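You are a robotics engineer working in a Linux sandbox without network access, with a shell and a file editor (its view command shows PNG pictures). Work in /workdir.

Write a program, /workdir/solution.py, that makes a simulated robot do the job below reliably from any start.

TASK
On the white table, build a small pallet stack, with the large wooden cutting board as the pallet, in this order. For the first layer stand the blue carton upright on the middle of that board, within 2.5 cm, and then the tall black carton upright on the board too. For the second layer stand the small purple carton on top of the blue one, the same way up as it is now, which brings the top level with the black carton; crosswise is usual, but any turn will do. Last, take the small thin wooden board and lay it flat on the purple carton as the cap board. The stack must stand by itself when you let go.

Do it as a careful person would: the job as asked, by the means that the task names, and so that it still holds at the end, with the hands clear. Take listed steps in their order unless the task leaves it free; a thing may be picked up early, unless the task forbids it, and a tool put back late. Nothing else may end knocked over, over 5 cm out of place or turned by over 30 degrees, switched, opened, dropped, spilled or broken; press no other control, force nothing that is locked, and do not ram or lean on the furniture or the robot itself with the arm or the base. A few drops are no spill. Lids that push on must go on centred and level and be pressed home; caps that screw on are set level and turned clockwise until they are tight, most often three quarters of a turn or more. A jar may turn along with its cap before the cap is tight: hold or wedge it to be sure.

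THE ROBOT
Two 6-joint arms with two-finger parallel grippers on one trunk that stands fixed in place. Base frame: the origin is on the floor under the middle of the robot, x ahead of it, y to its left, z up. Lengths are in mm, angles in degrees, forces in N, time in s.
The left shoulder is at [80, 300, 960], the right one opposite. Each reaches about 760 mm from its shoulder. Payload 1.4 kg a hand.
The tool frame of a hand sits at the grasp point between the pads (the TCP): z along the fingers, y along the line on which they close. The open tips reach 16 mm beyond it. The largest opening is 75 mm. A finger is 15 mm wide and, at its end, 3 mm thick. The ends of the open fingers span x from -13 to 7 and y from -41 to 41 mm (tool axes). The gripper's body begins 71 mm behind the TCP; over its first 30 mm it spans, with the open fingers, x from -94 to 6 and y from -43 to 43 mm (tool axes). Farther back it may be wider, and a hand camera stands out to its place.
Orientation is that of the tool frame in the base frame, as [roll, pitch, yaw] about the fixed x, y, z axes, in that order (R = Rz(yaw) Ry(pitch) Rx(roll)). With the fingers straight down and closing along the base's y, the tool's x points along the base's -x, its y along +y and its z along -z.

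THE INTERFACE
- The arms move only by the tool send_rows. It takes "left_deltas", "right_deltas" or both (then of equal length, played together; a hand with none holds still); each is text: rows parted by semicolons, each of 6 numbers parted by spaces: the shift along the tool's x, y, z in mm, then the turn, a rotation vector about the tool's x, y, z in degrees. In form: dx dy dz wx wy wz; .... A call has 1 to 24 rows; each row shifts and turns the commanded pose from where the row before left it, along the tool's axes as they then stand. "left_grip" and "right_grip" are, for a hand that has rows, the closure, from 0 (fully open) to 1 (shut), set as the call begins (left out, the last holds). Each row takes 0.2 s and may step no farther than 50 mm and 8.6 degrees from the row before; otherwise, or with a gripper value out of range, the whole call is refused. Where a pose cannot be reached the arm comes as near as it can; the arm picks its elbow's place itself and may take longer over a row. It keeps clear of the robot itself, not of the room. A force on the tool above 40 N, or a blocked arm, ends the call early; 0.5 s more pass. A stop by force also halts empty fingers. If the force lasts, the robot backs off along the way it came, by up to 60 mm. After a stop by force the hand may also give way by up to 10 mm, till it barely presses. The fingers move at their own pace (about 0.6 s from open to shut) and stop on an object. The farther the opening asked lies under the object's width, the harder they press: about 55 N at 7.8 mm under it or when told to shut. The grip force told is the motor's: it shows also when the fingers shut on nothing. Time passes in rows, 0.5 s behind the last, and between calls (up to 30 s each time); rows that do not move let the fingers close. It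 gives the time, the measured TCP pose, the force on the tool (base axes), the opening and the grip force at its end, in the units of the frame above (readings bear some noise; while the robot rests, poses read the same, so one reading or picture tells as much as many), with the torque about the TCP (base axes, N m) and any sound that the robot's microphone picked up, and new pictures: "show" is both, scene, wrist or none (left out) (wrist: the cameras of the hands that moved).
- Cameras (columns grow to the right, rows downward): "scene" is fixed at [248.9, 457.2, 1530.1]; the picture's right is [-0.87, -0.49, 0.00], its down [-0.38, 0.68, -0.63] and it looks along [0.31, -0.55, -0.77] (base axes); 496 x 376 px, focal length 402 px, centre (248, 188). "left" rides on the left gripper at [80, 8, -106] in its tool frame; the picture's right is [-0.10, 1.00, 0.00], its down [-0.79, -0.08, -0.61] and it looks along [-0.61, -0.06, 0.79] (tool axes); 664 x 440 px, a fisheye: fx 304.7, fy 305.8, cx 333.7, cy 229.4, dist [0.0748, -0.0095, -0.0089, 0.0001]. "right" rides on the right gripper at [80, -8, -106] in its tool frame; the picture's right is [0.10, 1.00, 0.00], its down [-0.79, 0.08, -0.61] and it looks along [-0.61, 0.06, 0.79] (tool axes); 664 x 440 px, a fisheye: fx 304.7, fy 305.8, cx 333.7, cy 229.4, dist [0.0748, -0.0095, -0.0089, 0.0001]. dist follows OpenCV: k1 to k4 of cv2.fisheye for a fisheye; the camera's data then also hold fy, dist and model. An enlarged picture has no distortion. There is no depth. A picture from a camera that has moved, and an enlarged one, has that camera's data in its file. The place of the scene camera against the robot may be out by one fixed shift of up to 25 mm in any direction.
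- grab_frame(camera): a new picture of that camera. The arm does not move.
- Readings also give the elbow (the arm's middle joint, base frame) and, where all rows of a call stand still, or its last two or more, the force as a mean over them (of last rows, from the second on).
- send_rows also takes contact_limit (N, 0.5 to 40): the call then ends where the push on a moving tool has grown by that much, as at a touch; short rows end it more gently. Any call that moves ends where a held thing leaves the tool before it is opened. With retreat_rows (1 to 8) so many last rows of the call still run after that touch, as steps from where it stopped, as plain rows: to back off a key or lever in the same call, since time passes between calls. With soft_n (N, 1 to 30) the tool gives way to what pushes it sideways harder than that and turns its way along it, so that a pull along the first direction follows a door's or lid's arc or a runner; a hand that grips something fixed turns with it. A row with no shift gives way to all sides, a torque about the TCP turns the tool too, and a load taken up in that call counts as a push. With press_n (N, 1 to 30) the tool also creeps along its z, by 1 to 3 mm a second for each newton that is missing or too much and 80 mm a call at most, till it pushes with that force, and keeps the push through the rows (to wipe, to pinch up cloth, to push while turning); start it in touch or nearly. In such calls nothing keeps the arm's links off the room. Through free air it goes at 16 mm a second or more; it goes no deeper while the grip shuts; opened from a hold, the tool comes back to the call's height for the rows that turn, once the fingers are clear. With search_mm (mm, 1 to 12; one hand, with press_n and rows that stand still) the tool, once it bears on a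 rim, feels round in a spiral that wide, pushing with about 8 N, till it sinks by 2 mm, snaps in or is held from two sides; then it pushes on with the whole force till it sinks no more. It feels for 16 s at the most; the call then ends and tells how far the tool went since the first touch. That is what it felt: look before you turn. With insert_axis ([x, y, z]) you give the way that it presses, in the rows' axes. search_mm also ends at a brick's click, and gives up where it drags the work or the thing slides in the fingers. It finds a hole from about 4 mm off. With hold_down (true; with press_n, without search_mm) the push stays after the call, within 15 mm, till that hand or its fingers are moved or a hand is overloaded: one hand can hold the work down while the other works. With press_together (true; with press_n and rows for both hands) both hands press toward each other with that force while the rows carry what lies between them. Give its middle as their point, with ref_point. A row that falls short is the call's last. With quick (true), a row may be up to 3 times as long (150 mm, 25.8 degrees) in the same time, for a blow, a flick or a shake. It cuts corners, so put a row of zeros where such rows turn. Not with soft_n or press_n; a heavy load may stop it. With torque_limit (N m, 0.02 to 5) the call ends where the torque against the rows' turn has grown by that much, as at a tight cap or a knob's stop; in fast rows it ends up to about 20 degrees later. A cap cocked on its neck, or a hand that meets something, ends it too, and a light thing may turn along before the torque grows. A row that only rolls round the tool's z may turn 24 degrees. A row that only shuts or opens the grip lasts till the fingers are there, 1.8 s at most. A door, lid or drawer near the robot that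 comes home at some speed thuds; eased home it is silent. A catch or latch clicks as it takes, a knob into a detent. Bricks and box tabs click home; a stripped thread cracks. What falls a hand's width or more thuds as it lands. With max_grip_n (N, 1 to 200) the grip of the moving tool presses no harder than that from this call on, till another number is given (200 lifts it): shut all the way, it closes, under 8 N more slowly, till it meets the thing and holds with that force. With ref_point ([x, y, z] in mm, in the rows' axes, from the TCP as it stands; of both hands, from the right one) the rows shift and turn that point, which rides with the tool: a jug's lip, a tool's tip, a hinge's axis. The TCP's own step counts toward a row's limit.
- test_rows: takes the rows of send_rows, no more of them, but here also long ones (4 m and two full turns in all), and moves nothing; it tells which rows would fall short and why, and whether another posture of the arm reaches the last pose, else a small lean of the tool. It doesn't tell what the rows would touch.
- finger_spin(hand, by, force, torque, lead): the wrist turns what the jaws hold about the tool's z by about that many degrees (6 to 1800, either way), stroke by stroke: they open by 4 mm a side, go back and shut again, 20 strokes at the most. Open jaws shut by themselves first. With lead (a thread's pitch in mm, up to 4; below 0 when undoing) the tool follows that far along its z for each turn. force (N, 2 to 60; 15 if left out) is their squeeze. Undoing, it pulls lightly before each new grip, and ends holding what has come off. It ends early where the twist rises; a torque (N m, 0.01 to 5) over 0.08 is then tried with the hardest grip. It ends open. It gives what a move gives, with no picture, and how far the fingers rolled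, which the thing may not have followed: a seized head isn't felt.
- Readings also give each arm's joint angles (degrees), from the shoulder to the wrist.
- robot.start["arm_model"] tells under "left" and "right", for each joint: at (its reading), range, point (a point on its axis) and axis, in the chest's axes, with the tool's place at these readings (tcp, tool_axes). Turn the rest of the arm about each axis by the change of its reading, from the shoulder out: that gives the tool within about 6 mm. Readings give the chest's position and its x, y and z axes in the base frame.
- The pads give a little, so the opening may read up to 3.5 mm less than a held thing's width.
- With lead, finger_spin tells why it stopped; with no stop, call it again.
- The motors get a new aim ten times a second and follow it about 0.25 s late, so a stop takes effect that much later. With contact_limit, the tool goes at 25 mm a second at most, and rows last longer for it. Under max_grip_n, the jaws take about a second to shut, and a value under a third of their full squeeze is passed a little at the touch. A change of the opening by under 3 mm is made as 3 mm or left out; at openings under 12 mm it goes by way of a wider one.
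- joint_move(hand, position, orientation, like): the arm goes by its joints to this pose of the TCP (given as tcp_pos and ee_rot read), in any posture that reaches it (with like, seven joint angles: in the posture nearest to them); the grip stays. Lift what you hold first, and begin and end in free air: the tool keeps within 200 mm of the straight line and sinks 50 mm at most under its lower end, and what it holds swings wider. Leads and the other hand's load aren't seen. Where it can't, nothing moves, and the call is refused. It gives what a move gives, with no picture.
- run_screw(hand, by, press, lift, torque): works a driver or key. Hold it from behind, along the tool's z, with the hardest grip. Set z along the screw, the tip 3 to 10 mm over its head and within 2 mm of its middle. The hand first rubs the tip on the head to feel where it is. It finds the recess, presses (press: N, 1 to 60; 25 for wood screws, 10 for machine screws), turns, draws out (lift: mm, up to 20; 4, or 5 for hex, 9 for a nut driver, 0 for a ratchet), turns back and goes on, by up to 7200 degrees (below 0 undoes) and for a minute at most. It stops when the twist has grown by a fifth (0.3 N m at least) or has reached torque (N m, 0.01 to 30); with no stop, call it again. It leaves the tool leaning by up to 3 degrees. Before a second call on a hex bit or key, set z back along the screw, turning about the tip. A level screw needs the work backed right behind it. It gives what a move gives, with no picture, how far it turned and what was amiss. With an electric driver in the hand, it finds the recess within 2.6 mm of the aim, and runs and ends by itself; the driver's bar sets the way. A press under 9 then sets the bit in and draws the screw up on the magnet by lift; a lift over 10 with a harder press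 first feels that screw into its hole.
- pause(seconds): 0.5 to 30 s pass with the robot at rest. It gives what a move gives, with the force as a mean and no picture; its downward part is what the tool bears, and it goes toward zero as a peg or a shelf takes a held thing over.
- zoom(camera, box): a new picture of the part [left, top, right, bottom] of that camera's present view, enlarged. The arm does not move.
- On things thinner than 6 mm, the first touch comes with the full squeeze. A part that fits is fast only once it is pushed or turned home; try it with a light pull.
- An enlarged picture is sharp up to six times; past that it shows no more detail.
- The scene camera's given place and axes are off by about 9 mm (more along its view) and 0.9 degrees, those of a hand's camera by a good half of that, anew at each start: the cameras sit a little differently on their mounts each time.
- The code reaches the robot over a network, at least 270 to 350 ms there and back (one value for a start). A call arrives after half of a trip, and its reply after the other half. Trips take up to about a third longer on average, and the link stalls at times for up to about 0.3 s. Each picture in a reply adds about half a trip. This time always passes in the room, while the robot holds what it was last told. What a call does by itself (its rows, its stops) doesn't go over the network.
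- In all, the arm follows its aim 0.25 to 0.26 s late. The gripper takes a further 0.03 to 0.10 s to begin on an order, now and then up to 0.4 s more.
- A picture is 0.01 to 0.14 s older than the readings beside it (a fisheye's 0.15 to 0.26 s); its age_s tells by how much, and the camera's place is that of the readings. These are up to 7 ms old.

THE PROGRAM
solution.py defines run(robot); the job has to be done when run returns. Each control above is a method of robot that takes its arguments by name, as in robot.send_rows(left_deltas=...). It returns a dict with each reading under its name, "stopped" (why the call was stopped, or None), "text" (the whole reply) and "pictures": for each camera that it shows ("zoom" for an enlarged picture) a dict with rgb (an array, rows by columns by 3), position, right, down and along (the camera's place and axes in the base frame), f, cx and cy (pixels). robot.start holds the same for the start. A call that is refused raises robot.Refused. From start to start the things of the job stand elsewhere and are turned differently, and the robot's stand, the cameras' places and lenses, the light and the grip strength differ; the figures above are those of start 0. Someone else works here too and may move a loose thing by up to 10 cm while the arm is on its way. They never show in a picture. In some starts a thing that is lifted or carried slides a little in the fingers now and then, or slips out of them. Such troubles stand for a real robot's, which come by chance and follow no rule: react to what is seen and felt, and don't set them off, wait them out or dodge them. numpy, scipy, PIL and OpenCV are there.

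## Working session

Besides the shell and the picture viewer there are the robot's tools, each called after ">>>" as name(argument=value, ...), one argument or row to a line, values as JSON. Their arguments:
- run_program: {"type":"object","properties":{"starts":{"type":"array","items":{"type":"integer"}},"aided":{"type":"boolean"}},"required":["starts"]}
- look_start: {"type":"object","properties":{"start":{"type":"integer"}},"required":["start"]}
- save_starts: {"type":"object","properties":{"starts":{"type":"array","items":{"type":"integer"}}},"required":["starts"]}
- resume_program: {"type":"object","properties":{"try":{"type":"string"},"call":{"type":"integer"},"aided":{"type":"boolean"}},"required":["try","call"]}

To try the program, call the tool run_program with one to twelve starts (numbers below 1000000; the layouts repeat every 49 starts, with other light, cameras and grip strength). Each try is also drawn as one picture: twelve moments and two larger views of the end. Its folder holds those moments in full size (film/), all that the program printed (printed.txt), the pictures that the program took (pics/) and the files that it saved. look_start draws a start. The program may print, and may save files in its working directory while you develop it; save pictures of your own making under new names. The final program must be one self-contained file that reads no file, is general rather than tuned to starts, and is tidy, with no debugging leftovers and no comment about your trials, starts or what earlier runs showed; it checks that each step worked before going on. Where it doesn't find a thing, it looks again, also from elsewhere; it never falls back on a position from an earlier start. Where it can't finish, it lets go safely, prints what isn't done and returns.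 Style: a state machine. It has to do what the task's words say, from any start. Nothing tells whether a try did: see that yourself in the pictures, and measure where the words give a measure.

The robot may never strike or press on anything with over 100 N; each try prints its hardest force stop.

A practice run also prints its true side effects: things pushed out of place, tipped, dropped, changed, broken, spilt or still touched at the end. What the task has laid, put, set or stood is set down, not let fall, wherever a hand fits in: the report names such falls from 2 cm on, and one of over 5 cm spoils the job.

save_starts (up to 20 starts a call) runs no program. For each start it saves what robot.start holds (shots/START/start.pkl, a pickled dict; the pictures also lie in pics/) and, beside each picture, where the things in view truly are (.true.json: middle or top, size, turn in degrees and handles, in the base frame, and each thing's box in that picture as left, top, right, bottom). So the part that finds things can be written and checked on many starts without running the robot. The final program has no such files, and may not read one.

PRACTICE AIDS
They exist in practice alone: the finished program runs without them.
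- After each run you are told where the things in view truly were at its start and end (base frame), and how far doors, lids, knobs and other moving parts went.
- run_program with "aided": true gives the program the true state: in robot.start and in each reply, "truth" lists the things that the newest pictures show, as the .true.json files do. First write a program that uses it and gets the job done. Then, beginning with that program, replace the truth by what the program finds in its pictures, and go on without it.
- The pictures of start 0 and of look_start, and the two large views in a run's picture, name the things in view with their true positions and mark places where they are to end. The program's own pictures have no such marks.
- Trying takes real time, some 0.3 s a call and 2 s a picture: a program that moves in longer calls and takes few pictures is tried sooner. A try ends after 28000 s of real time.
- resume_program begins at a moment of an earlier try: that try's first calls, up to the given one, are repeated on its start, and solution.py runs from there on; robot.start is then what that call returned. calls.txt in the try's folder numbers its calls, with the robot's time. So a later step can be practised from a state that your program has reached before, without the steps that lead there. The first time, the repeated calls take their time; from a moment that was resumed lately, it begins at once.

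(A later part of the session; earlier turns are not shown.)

View /workdir/runs/024_start4937/film.png

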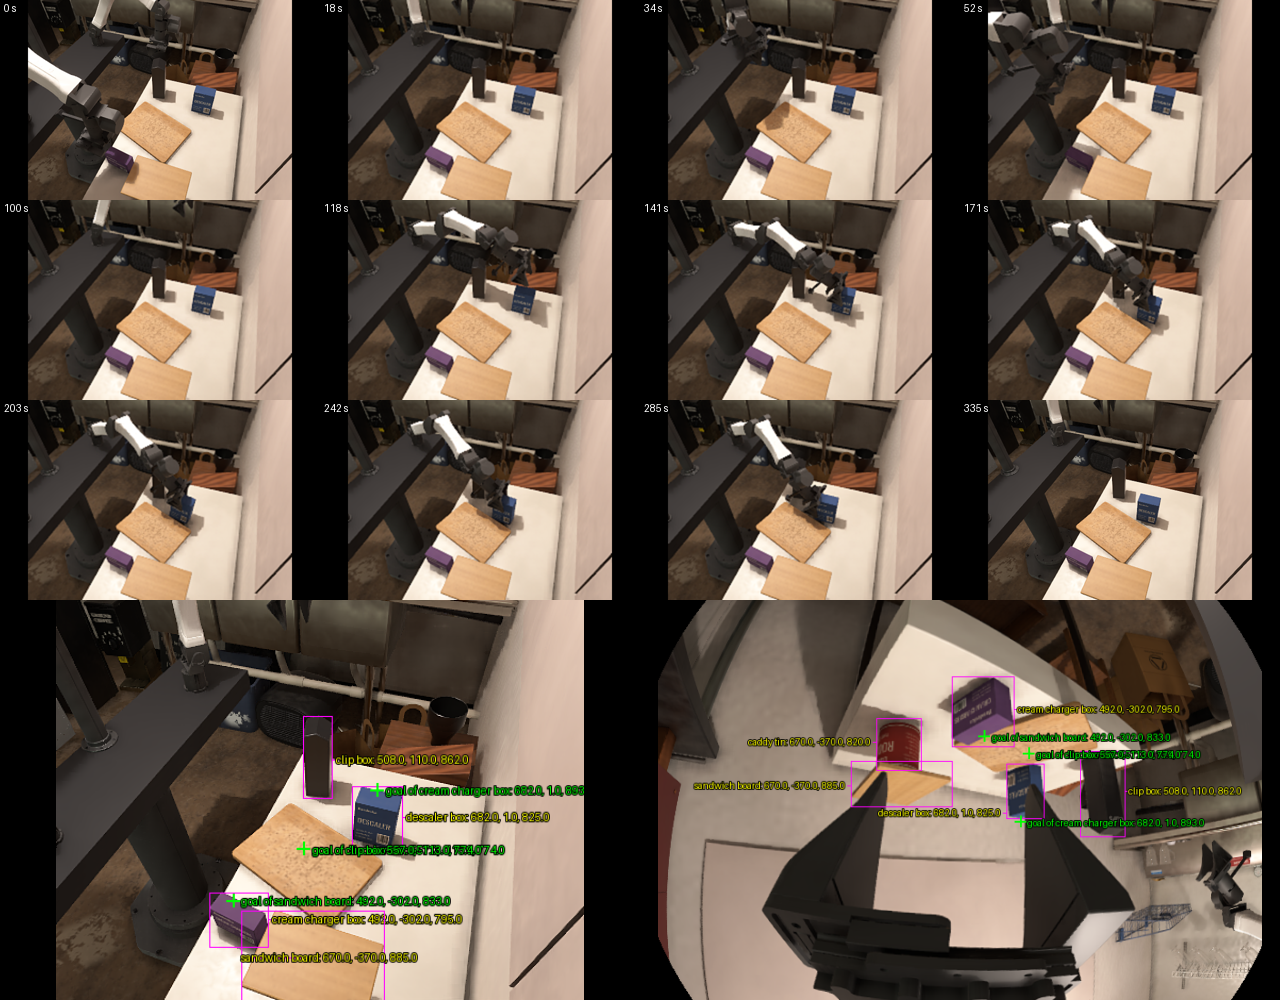

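```bash
cd /workdir; cat dev/p4_arm.py; cat dev/p2_robot.py
```

```text
from p3_vision import *  #DEV


# ---------------------------------------------------------------- moving an arm

STILL = "0 0 0 0 0 0"


class Stopped(Exception):
    """The robot ended a move early."""


class Arm:
    """One arm: what it was told, what it reads, and how its true pose differs from the reading."""

    # The errors: joint offsets, a twist of the arm's base, one of its tool, and one there that changes with posture.
    SPREAD = np.repeat([0.6, 2.4, 8.0, 0.7, 0.85, 0.25, 1.9, 0.25], 3)
    DRAG = np.array([0.22, 0.82, 0.34, 0.3, 0.33, 0.28])     # how far friction holds each joint behind its command
    GIVE = np.array([0.0, 0.42, 0.44, 2.9, 2.9, 2.5])        # and how far each gives, in degrees for a N m

    def __init__(self, side, reply):
        self.side = side
        self.read(reply)
        self.restart()
        self.weight, self.borne, self.load_middle = 0.0, 0.0, np.zeros((1, 3))
        self.adrift = False             # whether a stop has left the robot's aim unknown
        self.errors, self.covariance, self.seen_at = np.zeros(24), np.diag(self.SPREAD ** 2), self.q
        self.mount = inverse(self.reading) @ camera_pose(reply["pictures"][side])
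        self.tint = None

    def read(self, reply):
        R = Rotation.from_euler("xyz", reply[self.side + "_ee_rot"], degrees=True).as_matrix()
        self.reading = pose(R, reply[self.side + "_tcp_pos"])
        self.q = joints_for(self.side, self.reading)
        if np.isnan(self.q).any():
            self.q = np.delete(np.array(reply[self.side + "_joint angles"], float), 2)
        self.opening = float(reply[self.side + "_opening"])

    def restart(self):
        """Count rows from the present pose."""
        self.command, self.due, self.way, self.surplus = self.reading, None, np.zeros(6), np.zeros(6)

    def bear(self, weight, middle=None):
        """In the course of the next move, come to make up for this weight (N) at this point of the tool frame."""
        self.weight, self.due, self.surplus = weight, None, np.zeros(6)
        if middle is not None:
            self.load_middle = middle[None]

    def drag(self, q):
        """The shoulder's friction grows with the reach."""
        return self.DRAG * [1, np.linalg.norm((skeleton(self.side, q)[1][3] - shoulder_axis(self.side))[:2]) / 500, 1, 1, 1, 1]

    def sag(self, q, weight):
        heights = carry(skeleton(self.side, q + np.eye(7, 6))[0], self.load_middle)[:, 0, 2]
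        return self.GIVE * weight * np.degrees(heights[:6] - heights[6]) / 1000

    def corrections(self, errors):
        pivot = pose(p=shoulder_axis(self.side))
        return nudged(pivot, errors[6:12]) @ inverse(pivot), nudged(np.eye(4), errors[12:18] + errors[18:])

    def place(self, q, errors=None):
        """The true tool pose and points of the arm at the joint readings q."""
        errors = self.errors if errors is None else errors
        base, tool = self.corrections(errors)
        T, points = skeleton(self.side, q + errors[:6])
        return base @ T @ tool, carry(base, points)

    def hand(self):
        return self.place(self.q)[0]

    def joints(self, T):
        """The joint readings that truly put the tool at T."""
        base, tool = self.corrections(self.errors)
        return joints_for(self.side, inverse(base) @ T @ inverse(tool)) - self.errors[:6]

    def sensitivity(self, q):
        T = self.place(q)[0]
        return np.stack([twist_between(T, self.place(q, self.errors + 0.01 * e)[0]) for e in np.eye(24)], 1) / 0.01

    def fade(self, q):
        """Forget the posture's share of the error, the more the farther the arm has gone since it was last seen."""
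        keep = np.r_[np.ones(18), np.full(6, np.exp(-0.005 - np.linalg.norm(q - self.seen_at) / 40))]
        self.errors = self.errors * keep
        self.covariance = self.covariance * np.outer(keep, keep) + np.diag((1 - keep ** 2) * self.SPREAD ** 2)
        self.seen_at = q

    def expected_frame(self):
        """The hand's frame, as far as it is known before a picture is fitted."""
        self.fade(self.q)
        H = self.sensitivity(self.q)
        return Frame(self.hand()).expect(H @ self.covariance @ H.T)

    def learn(self, q, frame, information):
        """Take in what a fit found for the hand's frame at the joint readings q."""
        self.fade(q)
        stiffness = np.linalg.inv(frame.covariance)
        seen = information - stiffness
        start, gain = self.errors, np.linalg.inv(self.covariance)
        for _ in range(2):
            H = self.sensitivity(q)
            miss = twist_between(self.place(q)[0], frame.T) + H @ (self.errors - start)
            self.covariance = np.linalg.inv(gain + H.T @ seen @ H)
            self.errors = start + self.covariance @ H.T @ (seen @ miss + stiffness @ twist_between(frame.prior, frame.T))

    def rows(self, path):
        """The rows along a joint path. Each joint is led by its drag, its sag, and by what it has lately trailed beyond
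        these; that surplus counts the less the farther the joint goes, and little once it turns back."""
        surplus = self.surplus if self.due is None else np.clip(self.surplus + 0.85 * (self.due - self.q), -2, 2)
        last, former_way, lines, self.due = self.q, self.way, [], path[-1]
        weights, self.borne = np.linspace(self.borne, self.weight, len(path) + 1)[1:], self.weight
        for q, weight in zip(path, weights):
            moving = np.abs(q - last) > 0.22
            self.way, last = np.where(moving, np.sign(q - last), self.way), np.where(moving, q, last)
            self.surplus = surplus * np.where(self.way == former_way, 0.55 + 0.45 * np.exp(-np.abs(q - self.q)), 0.25)
            told = np.clip(q + self.drag(q) * self.way + self.sag(q, weight) + self.surplus, JOINT_LOW + 0.5, JOINT_HIGH - 0.5)
            start, T = self.command, skeleton(self.side, told)[0]
            count = int(np.max(np.divide(apart(start, T), (48, 8.2)))) + 1
            for share in np.arange(1, count + 1) / count:
                before, self.command = self.command, nudged(start, share * twist_between(start, T))
                lines.append(" ".join("%.3f" % v for v in twist_between(np.eye(4), inverse(before) @ self.command)))
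        return lines


def paced(side, path, speed):
    """A dense joint path as calls of rows that begin and end gently; speed is the most mm in a row."""
    T = skeleton(side, path)[0]
    turns = Rotation.from_matrix(np.swapaxes(T[:-1, :3, :3], 1, 2) @ T[1:, :3, :3]).magnitude()
    steps = np.max([np.linalg.norm(np.diff(T[:, :3, 3], axis=0), axis=1), 5.5 * np.degrees(turns),
                    4.5 * np.abs(np.diff(path, axis=0)).max(1)], 0)
    along = np.r_[0, np.cumsum(steps + 1e-6)]
    count = int(along[-1] / speed * np.pi / 2) + 2
    calls = -(-count // 20)
    ease = 0.5 - 0.5 * np.cos(np.linspace(0, np.pi, -(-count // calls) + 1)[1:])
    return [np.stack([np.interp((k + ease) * along[-1] / calls, along, joint) for joint in path.T], 1) for k in range(calls)]


class Body:
    """The robot, with both its arms."""

    def __init__(self, robot):
        self.robot = robot
        self.arms = {side: Arm(side, robot.start) for side in SIDES}
        self.latest = None              # the arm that moved last, and where its hand came from

    def send(self, **arguments):
        reply = self.robot.send_rows(**arguments)
        for arm in self.arms.values():
            arm.read(reply)
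            if reply["stopped"] and arguments.get(arm.side + "_deltas", STILL) != STILL:
                arm.restart()
                arm.adrift = True
        if reply["stopped"]:
            raise Stopped(reply["stopped"])
        return reply

    def anchor(self, arm):
        """Set the robot's aim to where the arm is, so that rows count from a known pose again."""
        T, arm.adrift = skeleton(arm.side, arm.q + arm.sag(arm.q, arm.weight))[0], False
        try:
            reply = self.robot.joint_move(hand=arm.side, position=T[:3, 3].tolist(), like=np.insert(arm.q, 2, 0).tolist(),
                                          orientation=Rotation.from_matrix(T[:3, :3]).as_euler("xyz", degrees=True).tolist())
        except self.robot.Refused:
            return
        arm.read(reply)
        arm.restart()
        if not reply["stopped"]:
            arm.command, arm.borne = T, arm.weight

    def follow(self, arm, path, speed):
        """Move along a dense joint path. The joints are soft, so one that falls behind has met something."""
        if joint_room(path[1:]).min() < -2:
            raise Stopped("out of reach")
        self.latest = arm, arm.hand()
        if arm.adrift:
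            self.anchor(arm)
        for call in paced(arm.side, path, speed):
            rows = arm.rows(call)
            for first in range(0, len(rows), 24):
                self.send(**{arm.side + "_deltas": ";".join(rows[first:first + 24])})
            distance, angle = apart(arm.hand(), arm.place(call[-1])[0])
            NOTE(arm, call, distance, angle)  #DEV
            if distance > 25 or angle > 5:
                arm.bear(arm.weight)
                raise Stopped("the %s hand is held back" % arm.side)

    def line(self, arm, T, speed):
        """Move the tool straight to T."""
        start = arm.hand()
        way = twist_between(start, T)
        path = arm.joints(np.array([nudged(start, t * way) for t in np.linspace(0, 1, 15)]))
        self.follow(arm, np.r_[[arm.q], path[1:]], speed)

    def settle(self, arm, T, tolerance=2.0, tries=4):
        """Correct what the soft joints have left over. Gives how far the tool still is from T."""
        for _ in range(tries):
            distance, angle = apart(arm.hand(), T)
            if distance < tolerance and angle < 0.5 * tolerance:
                break
            self.line(arm, T, 10)
        return apart(arm.hand(), T)[0]

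    def back_off(self):
        """Take the hand that moved last a little way back."""
        if self.latest:
            arm, before = self.latest
            way = twist_between(arm.hand(), before)
            try:
                self.line(arm, nudged(arm.hand(), way * 25 / max(np.linalg.norm(way[:3]), 25)), 10)
            finally:
                self.latest = None

    def grip(self, arm, opening, force=200):
        """Move the fingers. Gives the force with which they press."""
        side = arm.side
        reply = self.send(**{side + "_deltas": ";".join([STILL] * 4), side + "_grip": 1 - opening / FULL_OPENING}, max_grip_n=force)
        return reply[side + "_grasp_force"]


NOTE = lambda *a: None  #DEV
from p1_geometry import *  #DEV


# ---------------------------------------------------------------- the arms

SIDES = {"left": 1.0, "right": -1.0}
UPPER_ARM, FOREARM, WRIST_LINK, ELBOW_BEND = 264.0, 252.25, 74.0, 13.76
WRIST = np.array([-44.0, 0.0, -166.3])          # where the last two axes cross, in the tool frame
JOINT_LOW = np.array([-100.0, -88.0, ELBOW_BEND, -88.0, 8.0, -118.0])
JOINT_HIGH = np.array([100.0, 118.0, 165.0, 88.0, 172.0, 118.0])
FINGERS_DOWN = np.diag([-1.0, 1.0, -1.0])
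FULL_OPENING = 75.0


def other(side):
    return "left" if side == "right" else "right"


def shoulder_axis(side):
    return np.array([60.0, 300.0 * SIDES[side], 960.0])


def tool_axes(heading, tilt, roll=0.0):
    """Fingers down, then rolled, tilted forward and headed."""
    return turn(2, heading) @ turn(1, -np.asarray(tilt, float)) @ turn(2, roll) @ FINGERS_DOWN


def skeleton(side, q):
    """For joint angles q (..., 6): the tool pose, and shoulder, elbow, wrist joint, wrist and wrist motor."""
    s = SIDES[side]
    swing = turn(2, -s * q[..., 0])
    pitch = q[..., 1] + q[..., 2] + q[..., 3]
    points = [shoulder_axis(side) + 20 * swing[..., 0]]
    for length, angle in ((UPPER_ARM, q[..., 1]), (FOREARM, q[..., 1] + q[..., 2] - ELBOW_BEND), (WRIST_LINK, pitch)):
        points.append(points[-1] + length * (swing @ turn(1, angle))[..., 2])
    link = swing @ turn(1, pitch - 180)
    R = link @ turn(0, s * (q[..., 4] - 90)) @ turn(2, s * q[..., 5]) @ FINGERS_DOWN
    return pose(R, points[-1] - R @ WRIST), np.stack(points + [points[-1] + 65 * link[..., 0]], -2)


def joints_for(side, T):
    """Joint angles for tool poses T; NaN where the wrist is out of reach."""
    s = SIDES[side]
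    W = T[..., :3, 3] + T[..., :3, :3] @ WRIST - shoulder_axis(side)
    heading = np.degrees(np.arctan2(W[..., 1], W[..., 0]))
    M = turn(2, -heading) @ T[..., :3, :3] @ FINGERS_DOWN
    pitch = np.arctan2(M[..., 0, 2], M[..., 2, 2]) + np.pi
    r = np.hypot(W[..., 0], W[..., 1]) - 20 - WRIST_LINK * np.sin(pitch)
    h = W[..., 2] - WRIST_LINK * np.cos(pitch)
    k = (r * r + h * h - UPPER_ARM ** 2 - FOREARM ** 2) / (2 * UPPER_ARM * FOREARM)
    bend = np.arccos(np.where(np.abs(k) <= 1, k, np.nan))
    lift = np.degrees(np.arctan2(r, h) - np.arctan2(FOREARM * np.sin(bend), UPPER_ARM + FOREARM * k))
    elbow = np.degrees(bend) + ELBOW_BEND
    return np.stack([-s * heading, lift, elbow, np.degrees(pitch) - lift - elbow,
                     90 + s * np.degrees(np.arcsin(np.clip(-M[..., 1, 2], -1, 1))),
                     s * np.degrees(np.arctan2(M[..., 1, 0], M[..., 1, 1]))], -1)


def joint_room(q):
    """Degrees left to the nearest joint limit."""
    return np.nan_to_num(np.minimum(q - JOINT_LOW, JOINT_HIGH - q).min(-1), nan=-99.0)


def elbow_room(q):
    """Degrees left till the arm is so nearly straight that its own friction reads as a great force."""
    return np.nan_to_num(q[..., 2] - ELBOW_BEND - 11, nan=-99.0)


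def arm_balls(points):
    """The arm's links, from the points of skeleton(), as balls: centres and radii."""
    links = ((0, 1, 8, 42), (1, 2, 8, 42), (2, 3, 3, 38), (3, 4, 3, 42))
    centres = [points[..., a, None, :] + (points[..., b, None, :] - points[..., a, None, :]) * np.linspace(0, 1, n)[:, None]
               for a, b, n, _ in links]
    return np.concatenate(centres, -2), np.concatenate([np.full(n, r) for _, _, n, r in links])


def finger_points(opening, s):
    """Points on one finger's inner and outer face (tool frame)."""
    rows = ((16, -7, 3), (5, -16, 5), (-6, -26, 6), (-17, -37, 8), (-27, -47, 12), (-37, -60, 17),
            (-46, -76, 21), (-54, -95, 25), (-71, -95, 25))
    return np.array([(x, s * (opening / 2 + y), z) for z, back, thick in rows for y in (0, thick)
                     for x in np.linspace(back, 7, int((7 - back) / 15) + 2)])


def hand_balls(opening):
    """The gripper with its camera as balls (tool frame): the fingers' skin first, then the rest."""
    fingers = np.concatenate([finger_points(opening, s) for s in (1, -1)])
    rest = [(*p, 13) for p in grid(np.linspace(-82, -6, 5), np.linspace(-33, 33, 5), [-77])]
    rest += [(-44, 0, z, 31) for z in (-105, -130, -155, -180)] + [(-82, 0, -102, 18)]
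    rest += [(x, 0, -121, 12) for x in np.linspace(-5, 67, 7)] + [(84, 0, -118, 22)]
    balls = np.concatenate([np.c_[fingers, np.zeros(len(fingers))], rest])
    return balls[:, :3], balls[:, 3]


def hand_solids(opening):
    """The gripper as convex solids (tool frame), for what it hides from a camera."""
    fingers = [finger_points(opening, s) for s in (1, -1)]
    parts = [f[keep] for f in fingers for keep in (f[:, 2] >= -17, (f[:, 2] <= -17) & (f[:, 0] >= -61), f[:, 2] <= -37)]
    parts += [grid((-95, 7), (-46, 46), (-63, -92)), grid((-74, -14), (-30, 30), (-92, -200))]
    return [Solid(p) for p in parts]


class OpenJaws:
    """The outline that the open gripper shows its own camera (tool frame)."""

    OUTER = [(7, 1.5, 16), (7, 2.9, 10), (7, 4.2, 2), (7, 5.8, -8), (7, 8.9, -18), (7, 13.3, -28), (7, 17.4, -38),
             (7, 20.8, -46), (7, 22.8, -52)]
    INNER = [(-49.6, 2.9, -28), (-38.1, 1.7, -18), (-28.8, 1.1, -8), (-19.7, 0.4, 2), (-12.5, 0.4, 10), (-7, 0.3, 16)]

    def __init__(self, side):
        lines = [((np.array(line) + [0, FULL_OPENING / 2, 0]) * [1, s, 1])[::s]
                 for line in (self.OUTER, self.INNER) for s in (1, -1)]
        for z, ys in ((-63.5, np.linspace(4, 21, 4)), (-73.4, -np.linspace(7, 21, 4))):
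            lines.append(grid([7], np.sort(SIDES[side] * ys), [z]))
        a, b = np.concatenate([line[:-1] for line in lines]), np.concatenate([line[1:] for line in lines])
        self.points = np.concatenate([a + t * (b - a) for t in (0.17, 0.5, 0.83)])
        self.directions = np.tile(unit(b - a), (3, 1))

    def outline(self, eye, step):
        return self.points, self.directions


# What the cameras go by: the tin's red label, and else the whole shapes.
LOOKS = {**SHAPES, "tin": label(83, -57, 36), **{side: OpenJaws(side) for side in SIDES}}
```

```bash
cd /workdir; cat dev/p7_job.py
```

```text
from p6_scene import *  #DEV


# ---------------------------------------------------------------- the job

FAST, CARRY_SPEED, SLOW = 36.0, 18.0, 10.0          # the most mm in a row of 0.2 s
LEG = 5                                             # states of a route, some 12 mm apart, between two looks
GRIP_FORCE = {"blue": 15.0, "black": 15.0, "purple": 15.0, "cap": 45.0}         # the cartons are held gently
WEIGHT = {"blue": 5.8, "black": 4.7, "purple": 5.3, "cap": 3.0}
WIDTH = {"blue": 50.0, "black": 60.0, "purple": 40.0, "cap": 10.0}
MOST_OFFSET = {"blue": 20.0, "black": np.inf, "purple": 13.0, "cap": 17.0}      # from the middle of the support
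TITLE = {"blue": "blue carton", "black": "black carton", "purple": "purple carton", "cap": "cap board",
         "pallet": "large board", "tin": "tin", "table": "table"}
MOST_MOVES, MOST_MISHAPS, MOST_SURVEYS, MOST_REGRIPS = 28, 10, 3, 3
# Tool poses from which a hand surveys the table, as for the left one: x, y, z, heading, tilt.
VANTAGES = np.array([(420, 300, 1025, -62, 30), (390, 200, 1030, -10, 22), (350, 20, 1020, 15, 30), (520, 170, 1060, -25, 45)])
SECOND_THOUGHT = np.array([15, 45, 12, 9, -7])      # how the vantages differ in each further survey


class Changed(Exception):
    """Something stands elsewhere than was planned for."""


def displacement(name, before, after):
    """How far apart the corners of a thing are in two poses."""
    return np.linalg.norm(carry(after, SHAPES[name].corners) - carry(before, SHAPES[name].corners), axis=1).max()


def vantage_poses(side, vantages):
    return [pose(tool_axes(SIDES[side] * heading, tilt), (x, SIDES[side] * y, z)) for x, y, z, heading, tilt in vantages]


class Job:
    """The state machine. Each state is a method that gives the next one."""

    def __init__(self, robot):
        self.robot, self.body = robot, Body(robot)
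        self.arms = self.body.arms
        self.scene = Scene(self.body)
        self.planner = Planner(self.arms)
        self.move = self.origin = self.course = None
        self.way = np.zeros((0, 6))     # the states through which the load has still to go
        self.moves = self.mishaps = self.surveys = self.aims = 0
        self.passed = ()                # the steps that have been checked and found good
        self.served = []                # for each finished move aside, the thing for which it made way
        self.regripped = []             # the things that were put down for a better hold
        self.swinging = False           # whether the held thing is left to swing back as it is set down
        self.quitting = None            # why the job is being given up

    def run(self):
        state = self.survey
        while state:
            LOG(state.__name__, self)  #DEV
            try:
                state = state()
            except Changed:
                state = self.aim if self.scene.held else self.choose
            except (Stopped, self.robot.Refused) as stop:
                print("Interrupted:", stop)
                LOG("stopped " + str(stop), self)  #DEV
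                self.mishaps += 1
                if self.mishaps >= MOST_MISHAPS:
                    self.quitting = "the arm was stopped too often"
                state = self.recover if self.mishaps < MOST_MISHAPS + 6 else self.report

    # ---- helpers

    @property
    def arm(self):
        return self.arms[self.move.side]

    def watch(self):
        """Look, and go on only if the things outside the hand are where they were."""
        before = self.scene.places()
        self.scene.look()
        after = self.scene.places()
        if any(displacement(name, before[name], after[name]) > 12 for name in after if name not in ("tin", self.scene.held)):
            raise Changed()

    def travel(self, arm, T):
        """Take an empty hand to T, in short legs with a look between them where it is near things. False if there is no way."""
        course = Course(self.planner.room(arm.side, self.scene.places()))
        route = course.route(arm.q, [arm.joints(T)]) or []
        loose = [solid for name, solid in course.room.solids.items() if name not in ("table", "pallet")]
        blind = 0
        for a, b in zip(route, route[1:]):
            path = course.between(a, b)[1:]
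            near = np.r_[gap(loose, *body_balls(arm, path, arm.opening)) < 90, True]
            while len(path):
                if near[:min(LEG, len(path))].any() and blind >= LEG - 1:
                    self.watch()
                    blind = 0
                count = min(max(LEG, near.argmax()), len(path))
                self.body.follow(arm, np.r_[[arm.q], path[:count]], FAST)
                path, near, blind = path[count:], near[count:], blind + count
        return bool(route)

    def go_home(self, arm):
        return apart(arm.hand(), watch_pose(arm.side))[0] < 40 or self.travel(arm, watch_pose(arm.side))

    def fault(self, name):
        """What keeps a thing from counting as stacked, or None. One that has passed gets slack for errors of sight."""
        places, support = self.scene.places(), SUPPORT[name]
        if name not in places or name in self.scene.lost:
            return "was not found"
        T = places[name]
        if name == self.scene.held or lean_of(T) > 5 or bearer_of(name, T, places) != support:
            return "is not in place on the " + TITLE[support]
        offset, slack = np.linalg.norm(T[:2, 3] - places[support][:2, 3]), 4 * (name in self.passed)
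        overhangs = support == "pallet" and not within(support, places[support], name, T, -3 * slack)
        if overhangs or offset > MOST_OFFSET[name] + slack:
            return "is too far off the middle of the " + TITLE[support]
        return None

    def berth(self, T):
        return self.planner.berth(self.move, T, self.scene.places())

    def at_rest(self, T):
        """The tool pose at which the thing in its grasp rests at T."""
        places, name = self.scene.places(), self.move.name
        bearer = bearer_of(name, T, places)
        return resting(name, self.berth(T)[1], self.move.grasp, bearer, places[bearer])

    def lifted(self, T):
        """The thing's pose when it is held just over T."""
        return shifted(self.at_rest(T), HOVER * UP) @ inverse(self.move.grasp)

    def find_way(self, start):
        """Plan how the thing goes from this pose to just over the move's target. False if there is no way."""
        self.course = LoadedCourse(self.planner.room(self.move.side, self.scene.places()), self.move.name, self.move.grasp)
        route = self.course.route_between(start, self.lifted(self.move.target), self.way)
        if route:
            self.way = np.concatenate([self.course.between(a, b)[1:] for a, b in zip(route, route[1:])])
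        return bool(route)

    def gripping(self):
        return abs(self.arm.opening - WIDTH[self.move.name] + 1) < 5

    def bear_load(self):
        self.arm.bear(WEIGHT[self.move.name], inverse(self.scene.grasp())[:3, 3])

    def open_hand(self):
        """Stop bearing the thing, so that it sinks till it rests; then open the fingers."""
        for _ in range(4):
            start = self.arm.hand()
            self.arm.bear(0)
            self.body.line(self.arm, start, SLOW)
            if self.arm.hand()[2, 3] > start[2, 3] - 4.5:
                break
        LOG("unloaded", self)  #DEV
        self.body.grip(self.arm, OPENING[self.move.name])
        self.scene.release()
        LOG("released", self)  #DEV

    def hold(self):
        """The grasp to reckon with: as it is seen, or as it will be once the thing has swung back between the fingers."""
        T, hand = self.scene.places()[self.move.name], self.arm.hand()
        return inverse(levelled(T, hand[:3, 3]) if self.swinging else T) @ hand

    def check_load(self):
        """Look at the load and all else. True if it lies in the hand as the move expects."""
        if not self.gripping():
            raise Stopped("the %s has left the hand" % TITLE[self.move.name])
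        self.watch()
        return displacement(self.move.name, inverse(self.move.grasp), inverse(self.hold())) < 8

    def slipping(self):
        """Whether the thing has slid so far that it is better put down and taken anew than carried on."""
        name = self.move.name
        to_go = apart(self.scene.places()[name], self.move.target)[0]
        return purchase(name, self.scene.grasp()) < 15 and to_go > 90 and self.regripped.count(name) < MOST_REGRIPS

    def destinations(self):
        """The moves for the thing in the hand, from the one that was meant to the last resorts."""
        side, name, serves, places = self.move.side, self.move.name, self.move.serves, self.scene.places()
        self.swinging = False
        if self.aims < 12 and self.slipping():
            self.regripped.append(name)
            self.aims = 12
        if not self.quitting and self.aims < 12:
            if not serves:
                yield from self.planner.direct(name, places, (side, self.hold()))
            yield from self.planner.asides(name, serves or name, places, (side, self.hold()))
        for self.swinging in (False, True):
            yield from self.planner.refuges(name, places, (side, self.hold()), self.origin)

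    def feasible(self):
        """Whether there is a way for the hand to the move's thing, and for the thing to its target."""
        places = self.scene.places()
        if self.move.hover and not self.find_way(self.lifted(places[self.move.name])):
            return False
        outer = self.arm.joints(self.berth(places[self.move.name])[2])
        return Course(self.planner.room(self.move.side, places)).route(self.arm.q, [outer]) is not None

    # ---- states: looking round

    def survey(self):
        """Find all things, from the fixed camera and from several vantages of both hands."""
        self.scene.forget()
        for arm in self.arms.values():
            if arm.hand()[2, 3] < 990:
                self.body.line(arm, pose(tool_axes(0, 15), np.r_[arm.hand()[:2, 3], 1005]), 22)
            self.go_home(arm)
        overview = self.scene.overview()
        shots = self.scene.shoot(*self.arms.values())
        for arm in self.arms.values():
            for T in vantage_poses(arm.side, VANTAGES + self.surveys * SECOND_THOUGHT):
                if self.travel(arm, T):
                    shots += self.scene.shoot(arm)
            self.go_home(arm)
        self.surveys += 1
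        if self.scene.survey(overview, shots):
            return self.choose
        if self.surveys < MOST_SURVEYS:
            return self.survey
        self.quitting = "the things could not all be made out"
        return self.report

    def search(self):
        """Look all over the table for what has gone from its place, from one vantage after another."""
        for arm in self.arms.values():
            self.go_home(arm)
        self.scene.look(thorough=True)
        for arm in self.arms.values():
            for T in vantage_poses(arm.side, VANTAGES):
                if self.scene.lost and self.travel(arm, T):
                    self.scene.look(thorough=True)
            self.go_home(arm)
        if self.scene.lost:
            self.quitting = "a thing is no longer to be found"
        return self.choose

    def choose(self):
        """Decide on the next move."""
        places = self.scene.places()
        name = next((n for n in STEPS if self.fault(n)), None)
        self.passed = STEPS[:STEPS.index(name)] if name else STEPS
        self.moves += 1
        if self.moves > MOST_MOVES:
            self.quitting = self.quitting or "too many moves were needed"
        if self.quitting or name is None:
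            return self.withdraw
        if self.scene.lost:
            return self.search
        top = topmost(name, places)
        detoured = self.served.count(name) > 1
        options = self.planner.options(name, places, detoured) if top == name else self.planner.refuges(top, places)
        for self.move in options:
            if self.feasible():
                return self.fetch
        self.quitting = "no safe way was found to move the " + TITLE[top]
        return self.withdraw

    # ---- states: taking a thing

    def fetch(self):
        """Bring the open hand up to the thing."""
        name = self.move.name
        if not (self.go_home(self.arms[other(self.arm.side)]) and self.travel(self.arm, self.berth(self.scene.places()[name])[2])):
            raise Stopped("there is no way to the " + TITLE[name])
        self.body.grip(self.arm, OPENING[name])
        self.watch()
        self.scene.insist_on(name)
        return self.choose if self.scene.lost or np.isinf(self.berth(self.scene.places()[name])[0]) else self.enter

    def enter(self):
        """Slide the fingers round it."""
        _, inner, outer = self.berth(self.scene.places()[self.move.name])
        way = twist_between(outer, inner)
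        for share in (0.15, 0.5, 1):
            self.body.line(self.arm, nudged(outer, share * way), SLOW)
            self.body.settle(self.arm, nudged(outer, share * way), 2.5)
        try:
            self.watch()
        except Changed:
            self.body.line(self.arm, outer, SLOW)
            return self.choose
        return self.grip

    def grip(self):
        name = self.move.name
        self.origin, self.aims, self.swinging = self.scene.places()[name], 0, False
        self.body.settle(self.arm, self.at_rest(self.origin), 2.0)
        if self.body.grip(self.arm, 0, GRIP_FORCE[name]) < 0.8 * GRIP_FORCE[name]:
            self.body.grip(self.arm, 0, 1.17 * GRIP_FORCE[name])
        LOG("gripped", self)  #DEV
        if not self.gripping():
            raise Stopped("the fingers have missed the " + TITLE[name])
        self.scene.take(name, self.arm, self.move.grasp if name == "cap" else inverse(self.origin) @ self.arm.hand())
        return self.lift if self.move.hover else self.drag

    def drag(self):
        self.body.line(self.arm, shifted(self.move.target @ self.move.grasp, 1.5 * UP), SLOW)
        return self.let_go

    def lift(self):
        start = self.arm.hand()
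        self.bear_load()
        for height in (HOVER / 2, HOVER + 4):
            self.body.line(self.arm, shifted(start, height * UP), SLOW / 2)
        self.check_load()
        name = self.move.name
        if self.scene.places()[name][2, 3] < self.origin[2, 3] + 8 and self.regripped.count(name) < MOST_REGRIPS:
            self.regripped.append(name)
            self.move.target = self.origin
            return self.set_down
        return self.aim

    # ---- states: placing it

    def aim(self):
        """Choose the place and the way there, for the thing as it now lies in the hand."""
        self.aims += 1
        for self.move in self.destinations() if self.aims < 20 and self.mishaps < MOST_MISHAPS + 3 else ():
            if self.find_way(self.arm.hand() @ inverse(self.move.grasp)):
                return self.carry
        return self.lower

    def carry(self):
        leg, self.way = self.way[:LEG], self.way[LEG:]
        self.body.follow(self.arm, np.r_[[self.arm.q], self.course.joints(leg)], CARRY_SPEED)
        if not self.check_load():
            return self.aim
        return self.carry if len(self.way) else self.set_down

    def set_down(self):
        """Lower the thing in steps, each aimed anew, till it is seen to rest on its place."""
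        name = self.move.name
        bearer = bearer_of(name, self.move.target, self.course.room.places)
        on_bearer = inverse(self.course.room.places[bearer]) @ self.move.target
        for height, slack in ((8, -np.inf), (-1, 3.5), (-1.5, 5), (-2, 7)):
            self.move.grasp, self.move.target = self.hold(), self.scene.places()[bearer] @ on_bearer
            T = shifted(self.at_rest(self.move.target), height * UP)
            self.body.line(self.arm, T, SLOW / 2)
            self.body.settle(self.arm, T, 2.5, 2 if height > 0 else 1)
            self.check_load()
            miss = self.scene.places()[name][:3, 3] - (T @ inverse(self.move.grasp))[:3, 3] + height * UP
            if np.linalg.norm(miss[:2]) < 6 + self.aims / 2 and miss[2] < slack + self.aims / 4:
                return self.let_go
        return self.aim

    def lower(self):
        """The last resort: straight down onto whatever is below."""
        name, places, drops = self.move.name, self.scene.places(), np.arange(0, 260, 2)
        skins = carry(shifted(places[name], -drops[:, None] * UP), SKINS[name])
        drop = drops[(gap(self.planner.room(self.move.side, places).without(name), skins) < 1).argmax()]
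        self.body.line(self.arm, shifted(self.arm.hand(), -drop * UP), SLOW / 2)
        self.open_hand()
        self.scene.look()
        return self.choose

    def let_go(self):
        _, inner, outer = self.berth(self.move.target)
        self.served.append(self.move.serves)
        self.open_hand()
        self.body.settle(self.arm, inner, 4.0, 1)
        self.body.line(self.arm, outer, SLOW)
        self.scene.look()
        return self.choose

    # ---- states: mishaps and the end

    def recover(self):
        """After a stop: back off from what was met, or open a hand that has lost its thing, and look."""
        if self.scene.held and self.gripping():
            self.bear_load()
            self.body.back_off()
        elif self.move and self.arm.opening < OPENING[self.move.name] - 8:
            self.open_hand()
        else:
            self.body.back_off()
        if not self.scene.things:
            return self.survey
        self.scene.look()
        return self.aim if self.scene.held else self.choose

    def withdraw(self):
        """Take both hands clear, and see once more how the stack stands."""
        for arm in self.arms.values():
            self.go_home(arm)
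        self.scene.look()
        return self.choose if not self.quitting and any(self.fault(name) for name in STEPS) else self.report

    def report(self):
        faults = ["The %s %s." % (TITLE[name], self.fault(name)) for name in STEPS if self.fault(name)]
        print("Not done: %s." % self.quitting if faults else "The stack is built.", *faults)
        return None


LOG = lambda *a: None  #DEV


def run(robot):
    Job(robot).run()
```

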